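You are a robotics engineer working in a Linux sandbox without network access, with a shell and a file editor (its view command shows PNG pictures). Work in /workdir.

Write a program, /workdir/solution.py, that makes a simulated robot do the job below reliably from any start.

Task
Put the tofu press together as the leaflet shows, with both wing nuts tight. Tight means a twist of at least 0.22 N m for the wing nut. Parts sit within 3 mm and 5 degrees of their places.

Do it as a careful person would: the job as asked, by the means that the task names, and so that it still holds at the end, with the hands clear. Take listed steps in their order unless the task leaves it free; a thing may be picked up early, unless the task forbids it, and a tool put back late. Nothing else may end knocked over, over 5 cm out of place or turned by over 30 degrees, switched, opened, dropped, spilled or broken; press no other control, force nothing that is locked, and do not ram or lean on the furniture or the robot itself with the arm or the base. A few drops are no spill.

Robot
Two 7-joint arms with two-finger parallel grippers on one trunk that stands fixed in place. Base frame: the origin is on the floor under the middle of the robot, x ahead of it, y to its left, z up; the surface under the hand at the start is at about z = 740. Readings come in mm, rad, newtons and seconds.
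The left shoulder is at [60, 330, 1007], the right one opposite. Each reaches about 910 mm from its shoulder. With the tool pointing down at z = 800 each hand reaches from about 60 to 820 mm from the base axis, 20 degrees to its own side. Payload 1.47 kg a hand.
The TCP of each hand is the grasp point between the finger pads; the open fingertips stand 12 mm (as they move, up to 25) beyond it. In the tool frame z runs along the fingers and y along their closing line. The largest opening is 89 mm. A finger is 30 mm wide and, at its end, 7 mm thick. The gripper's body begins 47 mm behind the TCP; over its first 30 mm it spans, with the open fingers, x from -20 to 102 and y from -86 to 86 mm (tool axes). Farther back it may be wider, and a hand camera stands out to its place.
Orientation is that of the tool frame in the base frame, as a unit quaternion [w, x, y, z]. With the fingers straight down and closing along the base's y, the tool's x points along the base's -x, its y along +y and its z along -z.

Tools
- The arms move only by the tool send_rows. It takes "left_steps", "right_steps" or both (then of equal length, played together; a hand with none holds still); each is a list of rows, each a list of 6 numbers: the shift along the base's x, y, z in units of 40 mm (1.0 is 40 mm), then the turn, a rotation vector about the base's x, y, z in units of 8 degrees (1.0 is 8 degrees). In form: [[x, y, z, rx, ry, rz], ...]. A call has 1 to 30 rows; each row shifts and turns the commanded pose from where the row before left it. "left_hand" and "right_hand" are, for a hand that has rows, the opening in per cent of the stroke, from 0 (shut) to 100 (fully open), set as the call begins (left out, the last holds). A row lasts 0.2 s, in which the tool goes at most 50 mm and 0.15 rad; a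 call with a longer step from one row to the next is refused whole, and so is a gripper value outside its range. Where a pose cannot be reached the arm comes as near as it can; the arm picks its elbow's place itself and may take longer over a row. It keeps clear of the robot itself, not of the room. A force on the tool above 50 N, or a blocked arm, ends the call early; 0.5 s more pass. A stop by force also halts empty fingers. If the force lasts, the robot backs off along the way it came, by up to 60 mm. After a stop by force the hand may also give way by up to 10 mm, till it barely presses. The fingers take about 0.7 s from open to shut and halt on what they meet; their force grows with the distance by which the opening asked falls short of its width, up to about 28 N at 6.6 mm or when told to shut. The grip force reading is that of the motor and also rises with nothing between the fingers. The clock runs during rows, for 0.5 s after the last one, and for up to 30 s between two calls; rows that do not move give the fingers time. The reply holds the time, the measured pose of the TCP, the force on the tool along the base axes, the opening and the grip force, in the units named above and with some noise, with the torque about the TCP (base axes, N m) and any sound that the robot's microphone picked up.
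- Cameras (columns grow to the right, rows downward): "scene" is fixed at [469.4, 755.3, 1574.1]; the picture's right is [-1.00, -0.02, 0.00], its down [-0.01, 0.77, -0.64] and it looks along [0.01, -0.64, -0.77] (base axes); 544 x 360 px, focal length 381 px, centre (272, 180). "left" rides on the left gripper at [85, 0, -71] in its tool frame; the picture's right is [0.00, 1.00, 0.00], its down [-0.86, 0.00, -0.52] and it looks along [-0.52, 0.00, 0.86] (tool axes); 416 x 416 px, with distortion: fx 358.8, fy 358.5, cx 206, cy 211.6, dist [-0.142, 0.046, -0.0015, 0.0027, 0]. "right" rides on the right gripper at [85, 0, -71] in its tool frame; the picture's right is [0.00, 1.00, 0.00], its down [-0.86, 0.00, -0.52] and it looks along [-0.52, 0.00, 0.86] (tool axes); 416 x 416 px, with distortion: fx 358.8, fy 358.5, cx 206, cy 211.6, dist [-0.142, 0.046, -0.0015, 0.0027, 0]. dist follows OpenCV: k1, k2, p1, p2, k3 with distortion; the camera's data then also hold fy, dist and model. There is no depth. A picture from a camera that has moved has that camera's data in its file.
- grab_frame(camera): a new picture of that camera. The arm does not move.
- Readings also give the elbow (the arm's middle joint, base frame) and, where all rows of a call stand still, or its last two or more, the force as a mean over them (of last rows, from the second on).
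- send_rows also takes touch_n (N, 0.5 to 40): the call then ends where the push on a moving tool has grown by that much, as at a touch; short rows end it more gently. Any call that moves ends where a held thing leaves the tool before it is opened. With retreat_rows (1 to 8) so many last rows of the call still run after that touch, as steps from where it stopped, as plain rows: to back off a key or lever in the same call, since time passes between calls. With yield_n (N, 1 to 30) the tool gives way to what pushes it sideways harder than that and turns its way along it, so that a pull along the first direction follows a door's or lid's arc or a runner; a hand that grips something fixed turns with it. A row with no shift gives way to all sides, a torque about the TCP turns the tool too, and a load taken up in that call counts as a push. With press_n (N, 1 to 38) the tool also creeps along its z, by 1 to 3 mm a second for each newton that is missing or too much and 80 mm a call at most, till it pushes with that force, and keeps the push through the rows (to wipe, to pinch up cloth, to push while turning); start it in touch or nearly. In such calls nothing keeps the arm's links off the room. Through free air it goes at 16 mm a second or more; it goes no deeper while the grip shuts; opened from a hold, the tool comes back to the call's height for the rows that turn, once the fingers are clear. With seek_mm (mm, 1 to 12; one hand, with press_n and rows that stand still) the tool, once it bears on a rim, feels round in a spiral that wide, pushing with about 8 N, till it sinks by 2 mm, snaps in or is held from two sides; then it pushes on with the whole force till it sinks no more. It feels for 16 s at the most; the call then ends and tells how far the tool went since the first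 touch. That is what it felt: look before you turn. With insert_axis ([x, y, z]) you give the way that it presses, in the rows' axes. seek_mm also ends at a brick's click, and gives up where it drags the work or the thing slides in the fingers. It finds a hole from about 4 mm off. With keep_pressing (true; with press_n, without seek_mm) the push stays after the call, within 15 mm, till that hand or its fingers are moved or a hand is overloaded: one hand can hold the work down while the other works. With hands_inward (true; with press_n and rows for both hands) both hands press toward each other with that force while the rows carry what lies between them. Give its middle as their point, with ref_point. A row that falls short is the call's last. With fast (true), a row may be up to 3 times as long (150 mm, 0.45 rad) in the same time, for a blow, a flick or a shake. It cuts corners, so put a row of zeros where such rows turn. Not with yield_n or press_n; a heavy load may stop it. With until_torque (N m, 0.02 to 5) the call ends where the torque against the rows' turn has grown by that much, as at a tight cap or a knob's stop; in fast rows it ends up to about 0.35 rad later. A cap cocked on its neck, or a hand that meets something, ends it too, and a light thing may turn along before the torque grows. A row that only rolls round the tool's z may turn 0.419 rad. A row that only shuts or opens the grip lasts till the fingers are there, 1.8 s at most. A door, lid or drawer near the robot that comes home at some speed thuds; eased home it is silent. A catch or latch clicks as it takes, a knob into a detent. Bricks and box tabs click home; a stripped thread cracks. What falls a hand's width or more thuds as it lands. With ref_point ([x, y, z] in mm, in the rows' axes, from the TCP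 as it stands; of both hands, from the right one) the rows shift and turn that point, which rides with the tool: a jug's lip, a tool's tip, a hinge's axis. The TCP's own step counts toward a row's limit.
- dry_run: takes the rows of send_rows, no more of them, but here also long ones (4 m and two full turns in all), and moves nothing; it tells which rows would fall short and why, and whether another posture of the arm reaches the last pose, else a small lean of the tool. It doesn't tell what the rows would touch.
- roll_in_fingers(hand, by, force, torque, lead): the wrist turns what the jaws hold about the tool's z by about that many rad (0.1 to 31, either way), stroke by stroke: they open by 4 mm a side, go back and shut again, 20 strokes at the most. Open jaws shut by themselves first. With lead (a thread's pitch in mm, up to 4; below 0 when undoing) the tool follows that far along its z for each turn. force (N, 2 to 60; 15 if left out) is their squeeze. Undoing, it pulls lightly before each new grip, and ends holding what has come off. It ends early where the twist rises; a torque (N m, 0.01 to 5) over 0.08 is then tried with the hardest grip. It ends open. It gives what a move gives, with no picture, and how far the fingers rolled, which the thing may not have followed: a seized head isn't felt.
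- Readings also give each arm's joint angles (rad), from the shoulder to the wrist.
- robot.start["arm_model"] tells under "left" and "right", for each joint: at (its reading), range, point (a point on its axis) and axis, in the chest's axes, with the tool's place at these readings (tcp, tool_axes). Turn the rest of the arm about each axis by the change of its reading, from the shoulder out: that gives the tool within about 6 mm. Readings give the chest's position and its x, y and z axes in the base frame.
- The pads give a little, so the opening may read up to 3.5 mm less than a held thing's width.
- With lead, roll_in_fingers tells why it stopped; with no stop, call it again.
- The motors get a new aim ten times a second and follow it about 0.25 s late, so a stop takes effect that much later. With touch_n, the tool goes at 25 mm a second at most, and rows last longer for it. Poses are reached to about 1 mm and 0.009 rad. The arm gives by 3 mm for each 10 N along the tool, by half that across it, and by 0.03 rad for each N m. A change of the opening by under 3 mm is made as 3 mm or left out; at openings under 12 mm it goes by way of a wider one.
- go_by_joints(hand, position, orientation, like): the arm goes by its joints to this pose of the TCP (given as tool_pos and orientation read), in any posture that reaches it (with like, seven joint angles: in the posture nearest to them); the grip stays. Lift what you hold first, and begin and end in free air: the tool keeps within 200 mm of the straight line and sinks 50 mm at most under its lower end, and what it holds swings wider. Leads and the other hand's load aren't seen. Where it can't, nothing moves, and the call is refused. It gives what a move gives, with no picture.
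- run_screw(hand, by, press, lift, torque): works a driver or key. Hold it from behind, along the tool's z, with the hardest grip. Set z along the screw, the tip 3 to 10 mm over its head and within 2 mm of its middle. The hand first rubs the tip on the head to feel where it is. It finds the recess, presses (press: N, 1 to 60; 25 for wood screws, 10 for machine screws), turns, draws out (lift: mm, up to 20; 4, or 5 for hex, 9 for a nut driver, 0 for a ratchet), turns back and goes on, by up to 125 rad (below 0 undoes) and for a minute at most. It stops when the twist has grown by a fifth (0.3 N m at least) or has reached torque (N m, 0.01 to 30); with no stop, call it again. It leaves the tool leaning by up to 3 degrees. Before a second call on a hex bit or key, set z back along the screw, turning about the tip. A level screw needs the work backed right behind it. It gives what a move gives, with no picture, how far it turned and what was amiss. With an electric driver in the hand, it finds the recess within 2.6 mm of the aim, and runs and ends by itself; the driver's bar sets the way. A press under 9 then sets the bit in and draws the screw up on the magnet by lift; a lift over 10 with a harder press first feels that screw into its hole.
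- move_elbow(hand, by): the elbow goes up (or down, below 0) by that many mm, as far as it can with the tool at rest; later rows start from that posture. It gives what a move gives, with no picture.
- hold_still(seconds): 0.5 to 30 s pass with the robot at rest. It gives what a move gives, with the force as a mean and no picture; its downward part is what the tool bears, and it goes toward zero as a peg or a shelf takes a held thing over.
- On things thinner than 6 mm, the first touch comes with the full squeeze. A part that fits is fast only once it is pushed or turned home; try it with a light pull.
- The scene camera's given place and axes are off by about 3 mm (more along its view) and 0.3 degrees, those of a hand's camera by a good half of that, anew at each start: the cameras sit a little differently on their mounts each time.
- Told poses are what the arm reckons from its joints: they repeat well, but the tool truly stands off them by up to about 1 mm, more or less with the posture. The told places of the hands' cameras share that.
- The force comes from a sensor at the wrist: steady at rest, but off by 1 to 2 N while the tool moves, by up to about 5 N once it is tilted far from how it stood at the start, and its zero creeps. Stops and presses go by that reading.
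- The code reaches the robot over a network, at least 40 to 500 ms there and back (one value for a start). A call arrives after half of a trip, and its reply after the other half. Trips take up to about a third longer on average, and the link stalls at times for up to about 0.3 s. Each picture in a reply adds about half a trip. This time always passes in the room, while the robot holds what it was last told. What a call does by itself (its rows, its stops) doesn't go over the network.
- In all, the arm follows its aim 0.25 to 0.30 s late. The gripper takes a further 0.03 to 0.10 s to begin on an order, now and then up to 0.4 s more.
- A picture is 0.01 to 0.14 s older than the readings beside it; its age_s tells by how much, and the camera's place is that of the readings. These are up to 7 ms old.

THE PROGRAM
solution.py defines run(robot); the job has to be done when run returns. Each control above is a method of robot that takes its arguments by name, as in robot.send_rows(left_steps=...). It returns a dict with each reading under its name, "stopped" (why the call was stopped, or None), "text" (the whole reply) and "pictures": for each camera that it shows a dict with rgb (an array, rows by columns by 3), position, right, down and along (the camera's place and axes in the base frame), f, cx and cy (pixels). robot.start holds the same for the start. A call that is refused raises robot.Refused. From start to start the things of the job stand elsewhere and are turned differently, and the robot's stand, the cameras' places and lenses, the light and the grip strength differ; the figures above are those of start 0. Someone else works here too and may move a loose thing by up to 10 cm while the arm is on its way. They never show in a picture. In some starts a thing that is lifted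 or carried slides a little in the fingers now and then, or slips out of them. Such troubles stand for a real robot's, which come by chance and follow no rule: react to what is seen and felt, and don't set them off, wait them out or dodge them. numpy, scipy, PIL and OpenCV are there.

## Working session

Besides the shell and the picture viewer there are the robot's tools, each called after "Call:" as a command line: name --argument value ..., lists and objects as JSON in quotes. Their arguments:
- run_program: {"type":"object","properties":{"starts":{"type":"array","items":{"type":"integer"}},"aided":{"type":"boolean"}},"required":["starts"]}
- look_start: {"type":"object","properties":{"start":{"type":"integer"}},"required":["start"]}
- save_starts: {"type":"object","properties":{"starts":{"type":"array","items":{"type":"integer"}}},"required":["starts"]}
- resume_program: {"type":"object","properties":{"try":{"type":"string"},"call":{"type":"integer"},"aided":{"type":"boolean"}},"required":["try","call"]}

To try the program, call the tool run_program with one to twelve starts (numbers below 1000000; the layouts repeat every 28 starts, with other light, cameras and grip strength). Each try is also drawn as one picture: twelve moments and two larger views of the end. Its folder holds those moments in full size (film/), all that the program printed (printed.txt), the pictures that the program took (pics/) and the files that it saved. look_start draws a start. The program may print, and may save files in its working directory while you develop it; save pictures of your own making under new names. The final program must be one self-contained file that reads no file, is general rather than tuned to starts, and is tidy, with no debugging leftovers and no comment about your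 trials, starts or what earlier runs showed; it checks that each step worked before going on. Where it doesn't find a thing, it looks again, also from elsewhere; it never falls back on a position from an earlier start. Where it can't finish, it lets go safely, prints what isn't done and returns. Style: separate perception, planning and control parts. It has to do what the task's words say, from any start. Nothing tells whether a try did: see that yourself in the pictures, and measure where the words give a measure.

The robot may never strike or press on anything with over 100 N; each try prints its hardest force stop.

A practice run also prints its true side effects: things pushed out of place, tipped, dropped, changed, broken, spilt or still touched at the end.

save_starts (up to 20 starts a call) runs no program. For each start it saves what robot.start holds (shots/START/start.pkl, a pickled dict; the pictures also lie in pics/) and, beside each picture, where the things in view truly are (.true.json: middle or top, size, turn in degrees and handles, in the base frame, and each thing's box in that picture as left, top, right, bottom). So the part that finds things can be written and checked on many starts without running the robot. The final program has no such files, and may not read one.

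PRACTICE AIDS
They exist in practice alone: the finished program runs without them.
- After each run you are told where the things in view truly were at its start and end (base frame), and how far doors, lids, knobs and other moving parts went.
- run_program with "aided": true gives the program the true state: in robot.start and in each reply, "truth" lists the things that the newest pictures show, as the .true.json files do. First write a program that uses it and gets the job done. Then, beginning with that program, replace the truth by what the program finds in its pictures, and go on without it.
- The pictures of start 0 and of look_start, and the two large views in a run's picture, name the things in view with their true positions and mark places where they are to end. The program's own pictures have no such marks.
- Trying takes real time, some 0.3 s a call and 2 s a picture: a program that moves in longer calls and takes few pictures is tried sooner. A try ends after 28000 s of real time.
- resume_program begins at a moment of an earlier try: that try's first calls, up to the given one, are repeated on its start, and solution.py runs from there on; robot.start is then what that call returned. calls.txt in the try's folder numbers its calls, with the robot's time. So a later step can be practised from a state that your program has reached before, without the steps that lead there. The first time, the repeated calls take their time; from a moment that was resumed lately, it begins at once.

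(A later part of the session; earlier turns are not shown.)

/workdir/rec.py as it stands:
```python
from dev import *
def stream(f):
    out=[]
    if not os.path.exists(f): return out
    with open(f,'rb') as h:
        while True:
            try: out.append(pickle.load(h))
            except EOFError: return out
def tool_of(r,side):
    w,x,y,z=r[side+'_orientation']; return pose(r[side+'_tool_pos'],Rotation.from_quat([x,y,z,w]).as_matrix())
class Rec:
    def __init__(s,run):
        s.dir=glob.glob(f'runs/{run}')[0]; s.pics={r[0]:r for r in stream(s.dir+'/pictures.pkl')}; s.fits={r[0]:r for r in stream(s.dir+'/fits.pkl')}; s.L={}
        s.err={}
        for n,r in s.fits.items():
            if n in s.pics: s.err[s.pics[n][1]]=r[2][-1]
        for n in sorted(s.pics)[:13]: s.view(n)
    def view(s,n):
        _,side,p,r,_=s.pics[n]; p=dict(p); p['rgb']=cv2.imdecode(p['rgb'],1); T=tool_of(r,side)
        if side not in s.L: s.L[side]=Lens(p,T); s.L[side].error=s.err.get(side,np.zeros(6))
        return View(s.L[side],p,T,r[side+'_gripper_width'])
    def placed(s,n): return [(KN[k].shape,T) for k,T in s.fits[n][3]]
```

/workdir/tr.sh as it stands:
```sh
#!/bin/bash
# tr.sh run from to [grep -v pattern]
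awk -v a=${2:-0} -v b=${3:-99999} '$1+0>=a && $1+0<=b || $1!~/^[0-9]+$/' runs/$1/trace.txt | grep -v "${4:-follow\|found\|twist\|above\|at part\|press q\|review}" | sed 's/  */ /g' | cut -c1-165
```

View /workdir/runs/032_start133/film.png

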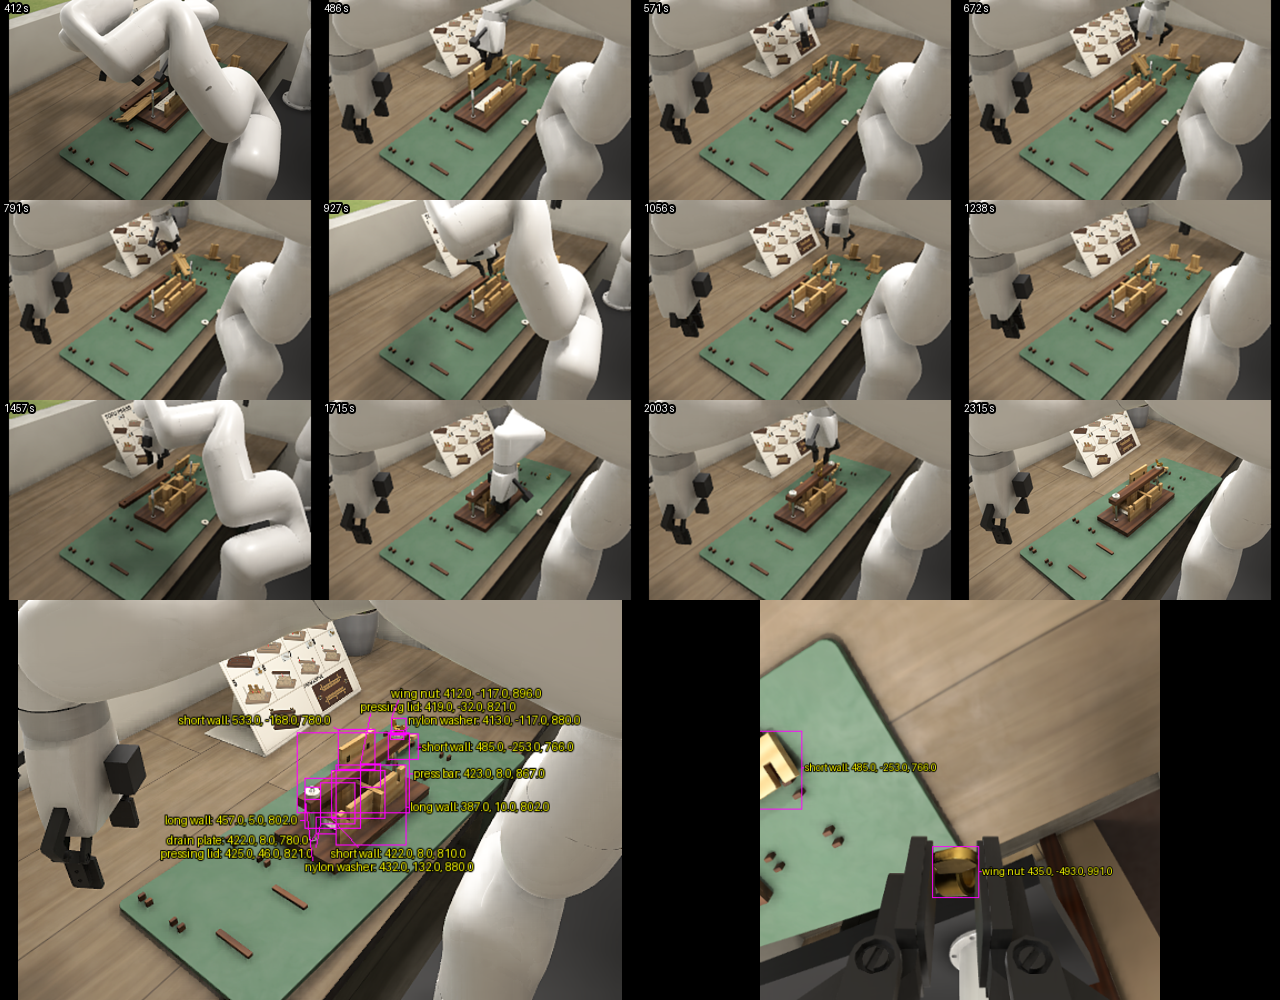

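```bash
cd /workdir && ./tr.sh 032_start133 876 895 "zzzz"; cat t_j.py; python t_j.py 032_start133 876 893; cat src/k_kin.py
```

```text
877 wing nut DOWN right cost 90.3 [622.9 -333.7 746.3] tilt 89.8 lean 0.00 16.6 w 24.0 skew 0 firm False to [524.7 -240.4 760.3] 85.0
880 confirm [-2.2 -0.4 -3.3 -0.6 2.6 1.0] q 0.79 p 0.69 n 182
882 at part [-0.2 -0.2 -0.1 0.0 0.5 0.3] False
883 gripped 16.5 24.0 (2.1 0.50 5.5)
887 TROUBLE the right hand was stopped 23 mm and 0 degrees from its aim
890 TROUBLE the right hand was stopped 23 mm and 0 degrees from its aim
893 TROUBLE the right hand was stopped 23 mm and 0 degrees from its aim
import sys
from rec import *
L=stream(glob.glob('runs/'+sys.argv[1])[0]+'/log.pkl')
from types import SimpleNamespace
st=stream(glob.glob('runs/'+sys.argv[1])[0]+'/states.pkl')[0]['start']
K={s:Kinematics(st,s) for s in('left','right')}
a,b=int(sys.argv[2]),int(sys.argv[3])
for n,c,arg,r in L:
    if a<=n<=b:
        s='left' if 'left_steps' in arg or arg.get('hand')=='left' else 'right'
        T=tool_of(r,s); q=np.array(r[s+'_joint angles']); qn=K[s].solve([T])[0][0]
        if len(sys.argv)>4 and abs(q[2]-qn[2])<float(sys.argv[4]): continue
        print(n,s[0],len(arg.get(s+'_steps',[])),T[:3,3].round(),q.round(2),'nat',qn[[0,2,6]].round(2),np.round(r[s+'_elbow']),(r['stopped'] or '')[:60])
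876 r 3 [ 450. -126.  914.] [ 0.2 -0.   0.3  2.2  0.   0.9  1.2] nat [0.5 0.  1.2] [  97. -308. 1301.] 
877 r 7 [ 450. -126.  939.] [ 0.2 -0.1  0.3  2.2  0.   1.   1.1] nat [0.5 0.  1.2] [  87. -310. 1303.] 
878 r 14 [ 630. -327.  863.] [-0.1  0.5  0.2  1.8 -0.1  0.9  0.1] nat [0. 0. 0.] [ 233. -346. 1249.] 
879 r 2 [ 629. -327.  828.] [-0.1  0.5  0.2  1.8 -0.1  0.9  0.1] nat [0. 0. 0.] [ 244. -347. 1240.] 
881 r 6 [ 630. -326.  807.] [-0.1  0.6  0.1  1.8 -0.1  0.9  0.1] nat [ 0. -0.  0.] [ 258. -346. 1229.] 
882 r 11 [ 628. -327.  770.] [-0.1  0.6  0.1  1.8 -0.1  0.8  0.1] nat [ 0. -0.  0.] [ 271. -347. 1216.] 
883 r 3 [ 630. -327.  774.] [-0.1  0.6  0.1  1.8 -0.1  0.8  0.1] nat [ 0. -0. -0.] [ 271. -348. 1217.] 
884 r 11 [ 627. -327.  806.] [-0.1  0.6  0.1  1.8 -0.1  0.9  0.1] nat [ 0. -0.  0.] [ 257. -346. 1230.] 
885 r 4 [ 529. -325.  808.] [-0.1  0.3  0.2  2.2 -0.1  0.7  0.1] nat [ 0. -0.  0.] [ 187. -340. 1276.] 
886 r 4 [ 530. -260.  833.] [ 0.   0.3  0.2  2.1 -0.3  0.9  0.5] nat [ 0.2 -0.   0.4] [ 191. -315. 1274.] 
887 r 4 [ 533. -226.  833.] [ 0.1  0.3  0.2  2.  -0.4  1.   0.6] nat [ 0.3 -0.   0.6] [ 204. -300. 1266.] stopped in row 3 (right hand): the force on the tool changed
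888 l 3 [ 440.  490. 1015.] [-0.1 -0.2 -0.2  2.1 -0.1  1.2  0.2] nat [-0.4 -0.   0.1] [  42.  341. 1304.] 
889 r 3 [ 532. -226.  833.] [ 0.1  0.3  0.2  2.  -0.4  1.   0.6] nat [ 0.3 -0.   0.6] [ 203. -300. 1266.] 
890 r 2 [ 533. -226.  833.] [ 0.1  0.3  0.2  2.  -0.4  1.   0.6] nat [ 0.3 -0.   0.6] [ 203. -300. 1266.] stopped in row 1 (right hand): the force on the tool changed
891 l 3 [ 440.  490. 1015.] [-0.1 -0.2 -0.2  2.1 -0.1  1.2  0.2] nat [-0.4 -0.   0.1] [  42.  341. 1304.] 
892 r 3 [ 532. -226.  833.] [ 0.1  0.3  0.2  2.  -0.4  1.   0.6] nat [ 0.3 -0.   0.6] [ 203. -299. 1266.] 
893 r 2 [ 533. -226.  833.] [ 0.1  0.3  0.2  2.  -0.4  1.   0.6] nat [ 0.3 -0.   0.6] [ 204. -300. 1266.] stopped in row 1 (right hand): the force on the tool changed
# ======================================================================================
# Planning: postures, viewpoints, routes and grasps.
# ======================================================================================
class Kinematics:
    """Forward and inverse kinematics of one arm, for many postures at once."""

    def __init__(self, start, side):
        model = start["arm_model"][side]
        chest = pose(start["chest position"], orthonormal(np.array(start["chest axes"]).T))
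        self.zero = np.array(model["at"], float)
        self.limits = np.array(model["range"], float)
        self.points = apply(chest, model["point"])
        self.axes = unit(np.array(model["axis"]) @ chest[:3, :3].T)
        self.tool = chest @ pose(model["tcp"], orthonormal(np.array(model["tool_axes"]).T))
        self.skews = np.array([np.cross(np.eye(3), a) for a in self.axes])
        self.shoulder = self.points[0]
        self.sense = np.sign(self.axes[6] @ self.tool[:3, 2])

    def forward(self, q):
        """Tool poses, and a point on and the direction of every joint axis."""
        R, t = np.tile(np.eye(3), (len(q), 1, 1)), np.zeros((len(q), 3))
        points, axes = np.empty((2, len(q), 7, 3))
        for i, K in enumerate(self.skews):
            points[:, i], axes[:, i] = R @ self.points[i] + t, R @ self.axes[i]
            a = (q[:, i] - self.zero[i])[:, None, None]
            R = R @ (np.eye(3) + np.sin(a) * K + (1 - np.cos(a)) * (K @ K))
            t = points[:, i] - R @ self.points[i]
        T = np.tile(np.eye(4), (len(q), 1, 1))
        T[:, :3, :3], T[:, :3, 3] = R, t
        return T @ self.tool, points, axes

    def track(self, q, goals, rounds):
        """Joint angles near q that reach the goals with the elbow up, and what is missing (mm)."""
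        q = np.array(q, float)
        for _ in range(rounds):
            T, points, axes = self.forward(q)
            spin = logm(goals[:, :3, :3] @ T[:, :3, :3].transpose(0, 2, 1))
            error = np.hstack([goals[:, :3, 3] - T[:, :3, 3], 200 * spin])
            J = np.concatenate([np.cross(axes, T[:, None, :3, 3] - points), 200 * axes], 2)
            ease = np.zeros_like(q)
            ease[:, 2] = -0.1 * np.sin(q[:, 2])
            rest = error - np.einsum("nij,ni->nj", J, ease)
            step = ease + (J @ np.linalg.solve(J.transpose(0, 2, 1) @ J + 100 * np.eye(6), rest[..., None]))[..., 0]
            q += step / np.maximum(1, np.abs(step).max(1, keepdims=True) / 0.5)
            q[:, :6] = np.clip(q[:, :6], self.limits[:6, 0] + 0.1, self.limits[:6, 1] - 0.1)
        return q, np.linalg.norm(error, axis=1)

    def solve(self, goals):
        """Natural postures for the goals, and how much reach each has to spare (mm; below 0: none)."""
        goals = np.array(goals)
        out = goals[:, :3, 3] - 247 * goals[:, :3, 2] - self.shoulder
        seed = np.tile([0, 0.1, 0, 1.6, 0, 1.4, 0], (len(goals), 1))
        seed[:, 0] = np.arctan2(out[:, 1], out[:, 0]) * np.sign(self.axes[0, 2])
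        T = self.forward(seed)[0]
        roll = np.arctan2(np.einsum("ni,ni->n", goals[:, :3, 0], T[:, :3, 1]),
                          np.einsum("ni,ni->n", goals[:, :3, 0], T[:, :3, 0]))
        seed[:, 6] = roll * self.sense
        q, missing = self.track(seed, goals, 22)
        q[:, 6] = (q[:, 6] + np.pi) % (2 * np.pi) - np.pi
        spare = 649 - np.linalg.norm(self.forward(q)[1][:, 4] - self.shoulder, axis=1)
        return q, np.where(missing < 1.5, spare, -missing)

    def winding(self, goals):
        """How far the wrist is wound clockwise from the middle of its range at these goals (degrees)."""
        return np.degrees(self.sense * self.solve(goals)[0][:, 6])

    def forearm(self, q):
        """A box round the forearm in this posture, and its pose."""
        elbow, wrist = self.forward(np.array([q]))[1][0, 3:5]
        return Shape().box([-50, -50, -50], [50, 50, np.linalg.norm(wrist - elbow)]), pose(elbow, swing(Z, wrist - elbow))

    def may_reach(self, goals):
        return np.linalg.norm(goals[:, :3, 3] - 247 * goals[:, :3, 2] - self.shoulder, axis=1) < 725

    def path(self, q, start, goal, stride=36.0, spin=0.14, roll_rate=0.3):
        """Poses from start to goal along a straight line, rolling the way the last joint allows."""
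        tip = logm(swing(start[:3, 2], goal[:3, 2]))
        rest = (expm(tip) @ start[:3, :3]).T @ goal[:3, :3]
        roll = np.arctan2(rest[1, 0], rest[0, 0])
        shift = goal[:3, 3] - start[:3, 3]

        def at(s, r):
            return pose(start[:3, 3] + s * shift, expm(s * tip) @ start[:3, :3] @ expm(s * r * Z))

        if np.linalg.norm(shift) > 30 or abs(roll) + np.linalg.norm(tip) > 0.3:
            rolls = [roll, roll - 2 * np.pi * (np.sign(roll) or 1)]
            qs = np.array([q, q])
            for s in np.linspace(0, 1, 13)[1:]:
                qs, _ = self.track(qs, np.array([at(s, r) for r in rolls]), 2)
            roll = rolls[int(abs(qs[0, 6]) > abs(qs[1, 6]) + 0.25)]
        only_rolls = np.linalg.norm(tip) < 0.03 and np.linalg.norm(shift) < 2
        turning = np.hypot(np.linalg.norm(tip), roll) / (roll_rate if only_rolls else spin)
        n = int(np.ceil(max(1, np.linalg.norm(shift) / stride, turning)))
        return [at((i + 1) / n, roll) for i in range(n)]
```

```bash
cd /workdir && cat src/e_scene.py src/f_read.py; cat sub.py build.py
```

```text
class Part:
    """One part of the kit: loose at a pose, or on its seat at a pose relative to the base."""

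    def __init__(self, kind, T):
        self.kind, self.pose = kind, T
        self.seat = self.on_base = None
        self.held = self.inspected = self.run_down = False
        self.failed = []

    def blame(self, arm, grip):
        """What it costs to take this part much as in an attempt that failed."""
        return sum(15 * (np.linalg.norm(offset(hold, grip.hold) * [1, 1, 1, 30, 30, 30]) < 12) + 2 * (side is arm)
                   for side, hold in self.failed)


class Scene:
    """What is known of the table and of everything on it."""

    def __init__(self):
        self.table_z, self.base, self.mat = TABLE_Z, None, None
        self.parts, self.racks, self.walls = [], [], []
        self.unexplored = [(Shape().box([150, -900, 0], [1200, 900, 165]).box([680, -900, 0], [1200, 900, 270]),
                            pose([0, 0, TABLE_Z]))]

    def loose(self, kind):
        return [p for p in self.parts if p.kind is kind and not p.seat]

    def missing(self, kind):
        return sum(seat.kind is kind for seat in SEATS) - sum(part.kind is kind for part in self.parts)

    def seated(self, kind=None):
        return [p for p in self.parts if p.seat and kind in (None, p.kind)]

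    def free_seats(self, kind):
        return [seat for seat in SEATS if seat.kind is kind and all(p.seat is not seat for p in self.parts)]

    def settle(self, part, seat, T):
        """Note that a part seen at T is on its seat; a nut keeps its height on the rod and its turn."""
        part.seat, part.on_base, found = seat, seat.pose, inv(self.base) @ T
        if part.kind is NUT:
            part.on_base = pose([*seat.pose[:2, 3], found[2, 3]], turn(Z, heading(found)))
        self.move_base(self.base)

    def move_base(self, T):
        self.base = T
        for part in self.seated():
            part.pose = T @ part.on_base

    def table_frame(self):
        """A frame on the mat under the base: y along the base and to the left, x away from the robot."""
        along = self.base[:3, 0] * np.sign(self.base[1, 0])
        return pose(self.base[:3, 3] - BASE_THICKNESS * Z, np.array([np.cross(along, Z), along, Z]).T)

    def things(self, without=()):
        """The placed shapes of the kit and its racks."""
        base = [(BASE.shape, self.base)] if self.base is not None and BASE not in without else []
        return base + self.racks + [(p.kind.shape, p.pose) for p in self.parts if not (p.held or p in without)]

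    def has_room(self, kind, T, without=()):
        """Whether a part at T would keep out of the known things."""
        return (Solids(self.things(without) + self.walls).distance(apply(T, 0.8 * kind.skin)) < 0).mean() < 0.1

    def floor(self):
        return [(TABLE, pose([0, 0, self.table_z]))] + ([(MAT, self.mat)] if self.mat is not None else [])

    def obstacles(self, without=(), more=()):
        return Solids(self.things(without) + self.floor() + self.walls + self.unexplored + list(more))

    def ground(self, with_press=True):
        """A function that gives the height of what a loose part could lie on."""
        if self.mat is None:
            return lambda spots: np.full(spots.shape[:-1], self.table_z + MAT_THICKNESS)
        heights = np.full((1300, 1800), self.table_z, np.float32)
        press = [(Shape().box([-150, -70, -1], [150, 70, 0]), self.base)]
        press += [(p.kind.shape, p.pose) for p in self.seated()]
        boxes = [c for shape, T in [(MAT, self.mat)] + press * with_press for c in apply(T, shape.corners())]
        for corners in sorted(boxes, key=lambda c: c[:, 2].max()):
            hull = cv2.convexHull((8 * (corners[:, 1::-1] + [900, 0])).astype(np.int32))
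            cv2.fillConvexPoly(heights, hull, float(np.sort(corners[:, 2])[4:].mean()), cv2.LINE_8, 3)

        def height(spots):
            cell = np.clip(spots + [0.5, 900.5], 0, [1299, 1799]).astype(int)
            return heights[cell[..., 0], cell[..., 1]]

        return height


PLANE_STEP = 4.0


def plane_map(views, material, height):
    """How much each cell of a level plane looks like this material, and the cells' places."""
    cells = np.stack(np.meshgrid(np.arange(100, 1200, PLANE_STEP), np.arange(-800, 800, PLANE_STEP)), -1)
    points = np.dstack([cells, np.full(cells.shape[:2], height)])
    total, count = 0, 0
    for view in views:
        seen = view.at(view.lens.valid & ~view.outline([view.fingers], 3), points)
        total, count = total + seen * (view.at(view.share(material), points) / 255), count + seen
    return total / np.maximum(count, 1), cells


def largest_patch(mask):
    labels, count = ndimage.label(mask)
    return labels == 1 + np.argmax(np.bincount(labels.ravel())[1:]) if count else mask


def level_pose(T, z):
    return pose([*T[:2, 3], z], turn(Z, heading(T)))


def read_mat(scene, views):
    share, cells = plane_map(views, "mat", scene.table_z + MAT_THICKNESS)
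    patch = largest_patch(ndimage.binary_closing(ndimage.binary_opening(share > 0.4, iterations=2), iterations=4))
    centre, sides, yaw = cv2.minAreaRect(cells[patch].astype(np.float32))
    guess = pose([*centre, scene.table_z + MAT_THICKNESS], turn(Z, yaw + 90 * (sides[1] > sides[0])))
    fit = adjust([Fit(MAT, guess, doubt((20, 20, 0.1), (0.01, 0.01, 3)))], views, scene.things(), (14, 8, 5, 3, 2))
    scene.mat = level_pose(fit.pose, guess[2, 3])


def read_leaflet(scene, views):
    """Wall off the leaflet: a large white patch beyond the mat, which leans back from its foot."""
    share, cells = plane_map(views, "white", scene.table_z)
    local = apply(inv(scene.mat), np.dstack([cells, 0 * share]))
    beyond = (np.abs(local[..., :2]) > np.add(MAT_HALF, 15)).any(2) & (cells[..., 0] > scene.mat[0, 3])
    printed = share + plane_map(views, "dark", scene.table_z)[0] * ndimage.binary_dilation(share > 0.7, iterations=8)
    patch = largest_patch(ndimage.binary_opening(beyond & (printed > 0.55), iterations=4)) & (share > 0.55)
    if patch.sum() * PLANE_STEP ** 2 < 3000:
        return
    hull = cv2.approxPolyDP(cv2.convexHull(cells[patch].astype(np.float32)), 5, True)[:, 0].astype(float)
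    sides = np.roll(hull, -1, 0) - hull
    middles = hull + sides / 2
    foot = np.argmax(-sides[:, 1] * np.exp((hull[:, 0].min() - middles[:, 0]) / 60))
    frame = pose([*middles[foot], scene.table_z], turn(Z, 90 + np.degrees(np.arctan2(*sides[foot, ::-1]))))
    half = max(np.linalg.norm(sides[foot]) / 2 + 40, 210)
    scene.walls.append((Shape().box([-3, -half, 0], [200, half, LEAFLET_HEIGHT]), frame @ pose(R=turn(Y, 20))))


def resting(kind, T, ground):
    """A belief in the pose of a part that lies near T: level and on the ground if it seems so."""
    up = np.argmax(np.abs(T[2, :3]))
    axis = T[:3, up] * np.sign(T[2, up])
    flat = angle(axis, Z) < (9 if kind.small else 4) and (up == 2 or not kind.small)
    guess = pose(T[:3, 3], swing(axis, Z) @ T[:3, :3]) if flat else T
    points = apply(guess, kind.skin)
    drop = (points[:, 2] - ground(points[:, :2])).min()
    if abs(drop) > 4:
        return T, doubt(4, 6)
    return raised(guess, -drop), doubt((4, 4, 0.3), (0.3, 0.3, 8)) if flat else doubt((4, 4, 1), 8)


def anchored(views, slack=0.7):
    """Slacks that keep the first view in place and let the others come to agree with it."""
    return np.r_[0.01, np.full(len(views) - 1, slack)]


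def showing(views, part):
    return [view for view in views if view.at(view.lens.valid, part.pose[:3, 3])]


def refit(scene, part, views, start=None, reaches=(7, 4, 2.5, 1.5)):
    """Fit a loose part anew, from where it was last seen or from another start."""
    known, ground, slack = scene.things([part]) + scene.floor(), scene.ground(), 0.4 if len(views) > 1 else 0.01
    fit = Fit(part.kind.shape, *resting(part.kind, part.pose if start is None else start, ground))
    adjust([fit], views, known, reaches[:-1], slack)
    fit = Fit(part.kind.shape, *resting(part.kind, fit.pose, ground), start=fit.pose)
    adjust([fit], views, known, reaches[-2:], slack)
    fit.purity = Search(part.kind, views, scene.things([part]), ground).purity(fit.pose)
    return fit


def believable(kind, fit):
    quality, purity = {NUT: (0.4, 0.15), WASHER: (0.45, 0.4)}.get(kind, (max(0.5, 0.8 - 0.4 * fit.purity), 0.3))
    return fit.quality > quality and fit.purity > purity and fit.count > 50


def candidates(scene, kind, askew, views, middle, reach):
    """Fits of a kind's shape near a middle that are believable and keep out of the known things."""
    known, ground, fits = scene.things() + scene.walls, scene.ground(), []
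    for perch in (0, 9, 18) if askew else kind.perches:
        search = Search(kind, views, known, lambda spots: ground(spots) + perch, askew)
        fits += [fit for fit in search.run(middle[:2] - reach, middle[:2] + reach, 10) if believable(kind, fit)]
    return fits


def read_parts(scene, zones, kinds, askew=False):
    """Search zones (views, middle, reach) for the parts of these kinds that are not yet known."""
    count = None
    while count != len(scene.parts):
        count = len(scene.parts)
        for kind in filter(scene.missing, kinds):
            fits = [(fit, zone[0]) for zone in zones for fit in candidates(scene, kind, askew, *zone)]
            for fit, views in sorted(fits, key=lambda pair: -pair[0].quality * pair[0].purity ** 0.3):
                if scene.missing(kind) and scene.has_room(kind, fit.pose):
                    fit.purity = Search(kind, views, scene.things() + scene.walls, None).purity(fit.pose)
                    trace('   found', kind.name, fit.pose[:3, 3].round(), 'q %.2f p %.2f n %d' % (fit.quality, fit.purity, fit.count))  #DEV
                    if believable(kind, fit):
                        scene.parts.append(Part(kind, fit.pose))


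def read_racks(scene):
    """Parts that lie as they are handed out stand in racks, which stay behind."""
    for part in scene.parts:
        if part.kind in (PLATE, LONG_WALL, SHORT_WALL) and abs(part.pose[2, 2]) > 0.99:
            scene.racks.append((rack_shape(part.kind), level_pose(part.pose, part.pose[2, 3])))


def calibrate(scene, views):
    """Find how a camera sits on its tool, and the base's place, from views of things at rest."""
    base = Fit(BASE.shape, scene.base, doubt((5, 5, 3), (0.05, 0.05, 2)))
    large = [p for p in scene.parts if not p.kind.small]
    adjust([base] + [Fit(p.kind.shape, p.pose, doubt(3, 2)) for p in large], views,
           scene.things([BASE] + large), (8, 6, 4, 3, 2, 1.5), calibrate=True)
    for view in views:
        view.place()
    return base


def press_fits(scene, start, apart=None):
    """Beliefs in the base near a start and in all that sits on it, but for one part."""
    base = Fit(BASE.shape, level_pose(start, scene.table_z + BASE_TOP), doubt((3, 3, 0.7), (0.15, 0.15, 1)))
    return [base] + [Fit(part.kind.shape, base.guess @ part.on_base, doubt(0.5, 0.4), carrier=base)
                     for part in scene.seated() if part is not apart]


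def fit_press(scene, views, start, held, apart):
    """How well the press fits near a start, and where."""
    fits, known = press_fits(scene, start, apart), scene.things([BASE, *set(scene.seated()) - {apart}])
    base = adjust(fits, views, known + list(held), (9, 6, 4, 2.5, 1.5), anchored(views))
    return sum(fit.quality * fit.count for fit in fits) / (10 + sum(fit.count for fit in fits)), base.pose


def read_press(scene, views, held=(), apart=None, starts=None):
    """Find the press near where it was, or near one of some starts; tells whether the views bear it out."""
    quality, found = fit_press(scene, views, scene.base, held, apart)
    if quality < 0.55:
        starts = starts or [nudged(found, np.r_[x, y, 0, 0, 0, np.radians(yaw)])
                            for x, y, yaw in itertools.product((0, 6, -6), (0, 6, -6), (0, 2.5, -2.5))]
        better = max((fit_press(scene, views, start, held, apart) for start in starts), key=lambda fit: fit[0])
        quality, found = better if better[0] > quality + 0.06 else (quality, found)
    trace('   press q', quality, offset(scene.base, found) * RD)  #DEV
    if quality > 0.4:
        scene.move_base(found)
    return quality > 0.4


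def read_grasp(scene, views, kind, expected):
    """Fit a held part, which may have slid in the fingers, with the press that ties a second view to the holder's."""
    R, pads = views[0].tool[:3, :3], apply(views[0].tool, 12 * Z)
    play = 1.5 if len(views) > 1 else 0.5
    belief = doubt((play, 0.3, play), (0.4, play, 3 * play if kind.small else 0.5), R)

    def fitted(start):
        fits = [Fit(kind.shape, start, belief)] + press_fits(scene, scene.base)
        adjust(fits, views, scene.things([BASE, *scene.seated()]), (7, 4, 2.5, 1.5), anchored(views))
        return fits[:2]

    held, base = fitted(expected)
    trace('   held q', held.quality, held.count, offset(inv(views[0].tool) @ expected, inv(views[0].tool) @ held.pose) * RD, len(views))  #DEV
    if held.quality < (0.5 if len(views) > 1 else 0.3):
        loose, known = doubt((5, 0.3, 5), (0.4, 6, 10 if kind.small else 0.5), R), scene.things()
        starts = [pose(pads + R @ [aside, 0, 0] - down * Z, turn(R[:, 1], tip)) @ pose(-pads) @ expected
                  for aside, down, tip in itertools.product((0, 6, -6), range(0, 8 if kind.small else 29, 7),
                                                            (0, 6, -6, 13, -13, 20, -20, 30, -30))]
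        best = max((adjust([Fit(kind.shape, T, loose)], views, known, (10, 5, 2.5), anchored(views, 0.1)) for T in starts),
                   key=lambda fit: fit.quality * min(fit.count, held.count))
        slid = fitted(best.pose)
        trace('   slid q', slid[0].quality, slid[0].count, offset(inv(views[0].tool) @ expected, inv(views[0].tool) @ slid[0].pose) * RD)  #DEV
        held, base = slid if slid[0].quality > held.quality + 0.08 else (held, base)
    return held, base


def read_seated(scene, part, views):
    """Fit a part that was put on the press: a nut may be turned otherwise, another part may be hung up."""
    kind, known = part.kind, scene.things([BASE, part, *scene.seated()])
    if kind is NUT:
        starts = [part.pose @ pose(R=turn(Z, yaw)) for yaw in (0, 20, -20, 45, -45, 75, -75)]
    else:
        starts = [raised(part.pose, up) @ pose(R=expm(tip / kind.radius * Y))
                  for up, tip in ((0, 0), (4, 0), (4, 4), (4, -4))]
    belief = doubt((1.5, 1.5, 1), (1.2, 1.2, 10 if kind is NUT else 2))
    fits = [adjust([Fit(kind.shape, start, belief)] + press_fits(scene, scene.base, part), views, known,
                   slack=anchored(views)) for start in starts]
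    return max(fits, key=lambda fit: fit.quality + 0.04 * (fit is fits[0]))


def sits_well(scene, kind, seat, T):
    """Whether a part at T is on its seat; a nut may still be anywhere along its rod."""
    place = scene.base @ seat.pose
    if kind is NUT:
        return np.linalg.norm(T[:2, 3] - place[:2, 3]) < 2.5 and T[2, 3] - place[2, 3] < 11 and angle(T[:3, 2], Z) < 8
    T = kind.nearest(T, place)
    distance, spin = gap(T, place)
    return distance < 2.7 and spin < 4.5 and np.abs(apply(T - place, kind.corners)[:, 2]).max() < 3
def sub(f,*pairs):
    s=open(f).read()
    for a,b in zip(pairs[::2],pairs[1::2]):
        assert a in s,(f,a); s=s.replace(a,b)
    open(f,'w').write(s)
def cut(f,start,end,new):
    s=open(f).read(); i=s.index(start); j=s.index(end,i+1) if end else len(s)
    open(f,'w').write(s[:i]+new+s[j:])
import glob,sys,re
dev=len(sys.argv)>1
s=''.join(open(f).read().rstrip()+'\n\n\n' for f in sorted(glob.glob('/workdir/src/[a-z]_*.py'))).rstrip()+'\n'
if dev:
    s+=open('/workdir/devhooks.py').read()
    for f in sys.argv[2:]: s+='\n\n'+open(f).read()
else: s=''.join(l for l in s.splitlines(True) if not l.rstrip().endswith('#DEV'))
compile(s,'solution.py','exec'); open('/workdir/solution.py','w').write(s); print(len(s.splitlines()),'lines')
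```

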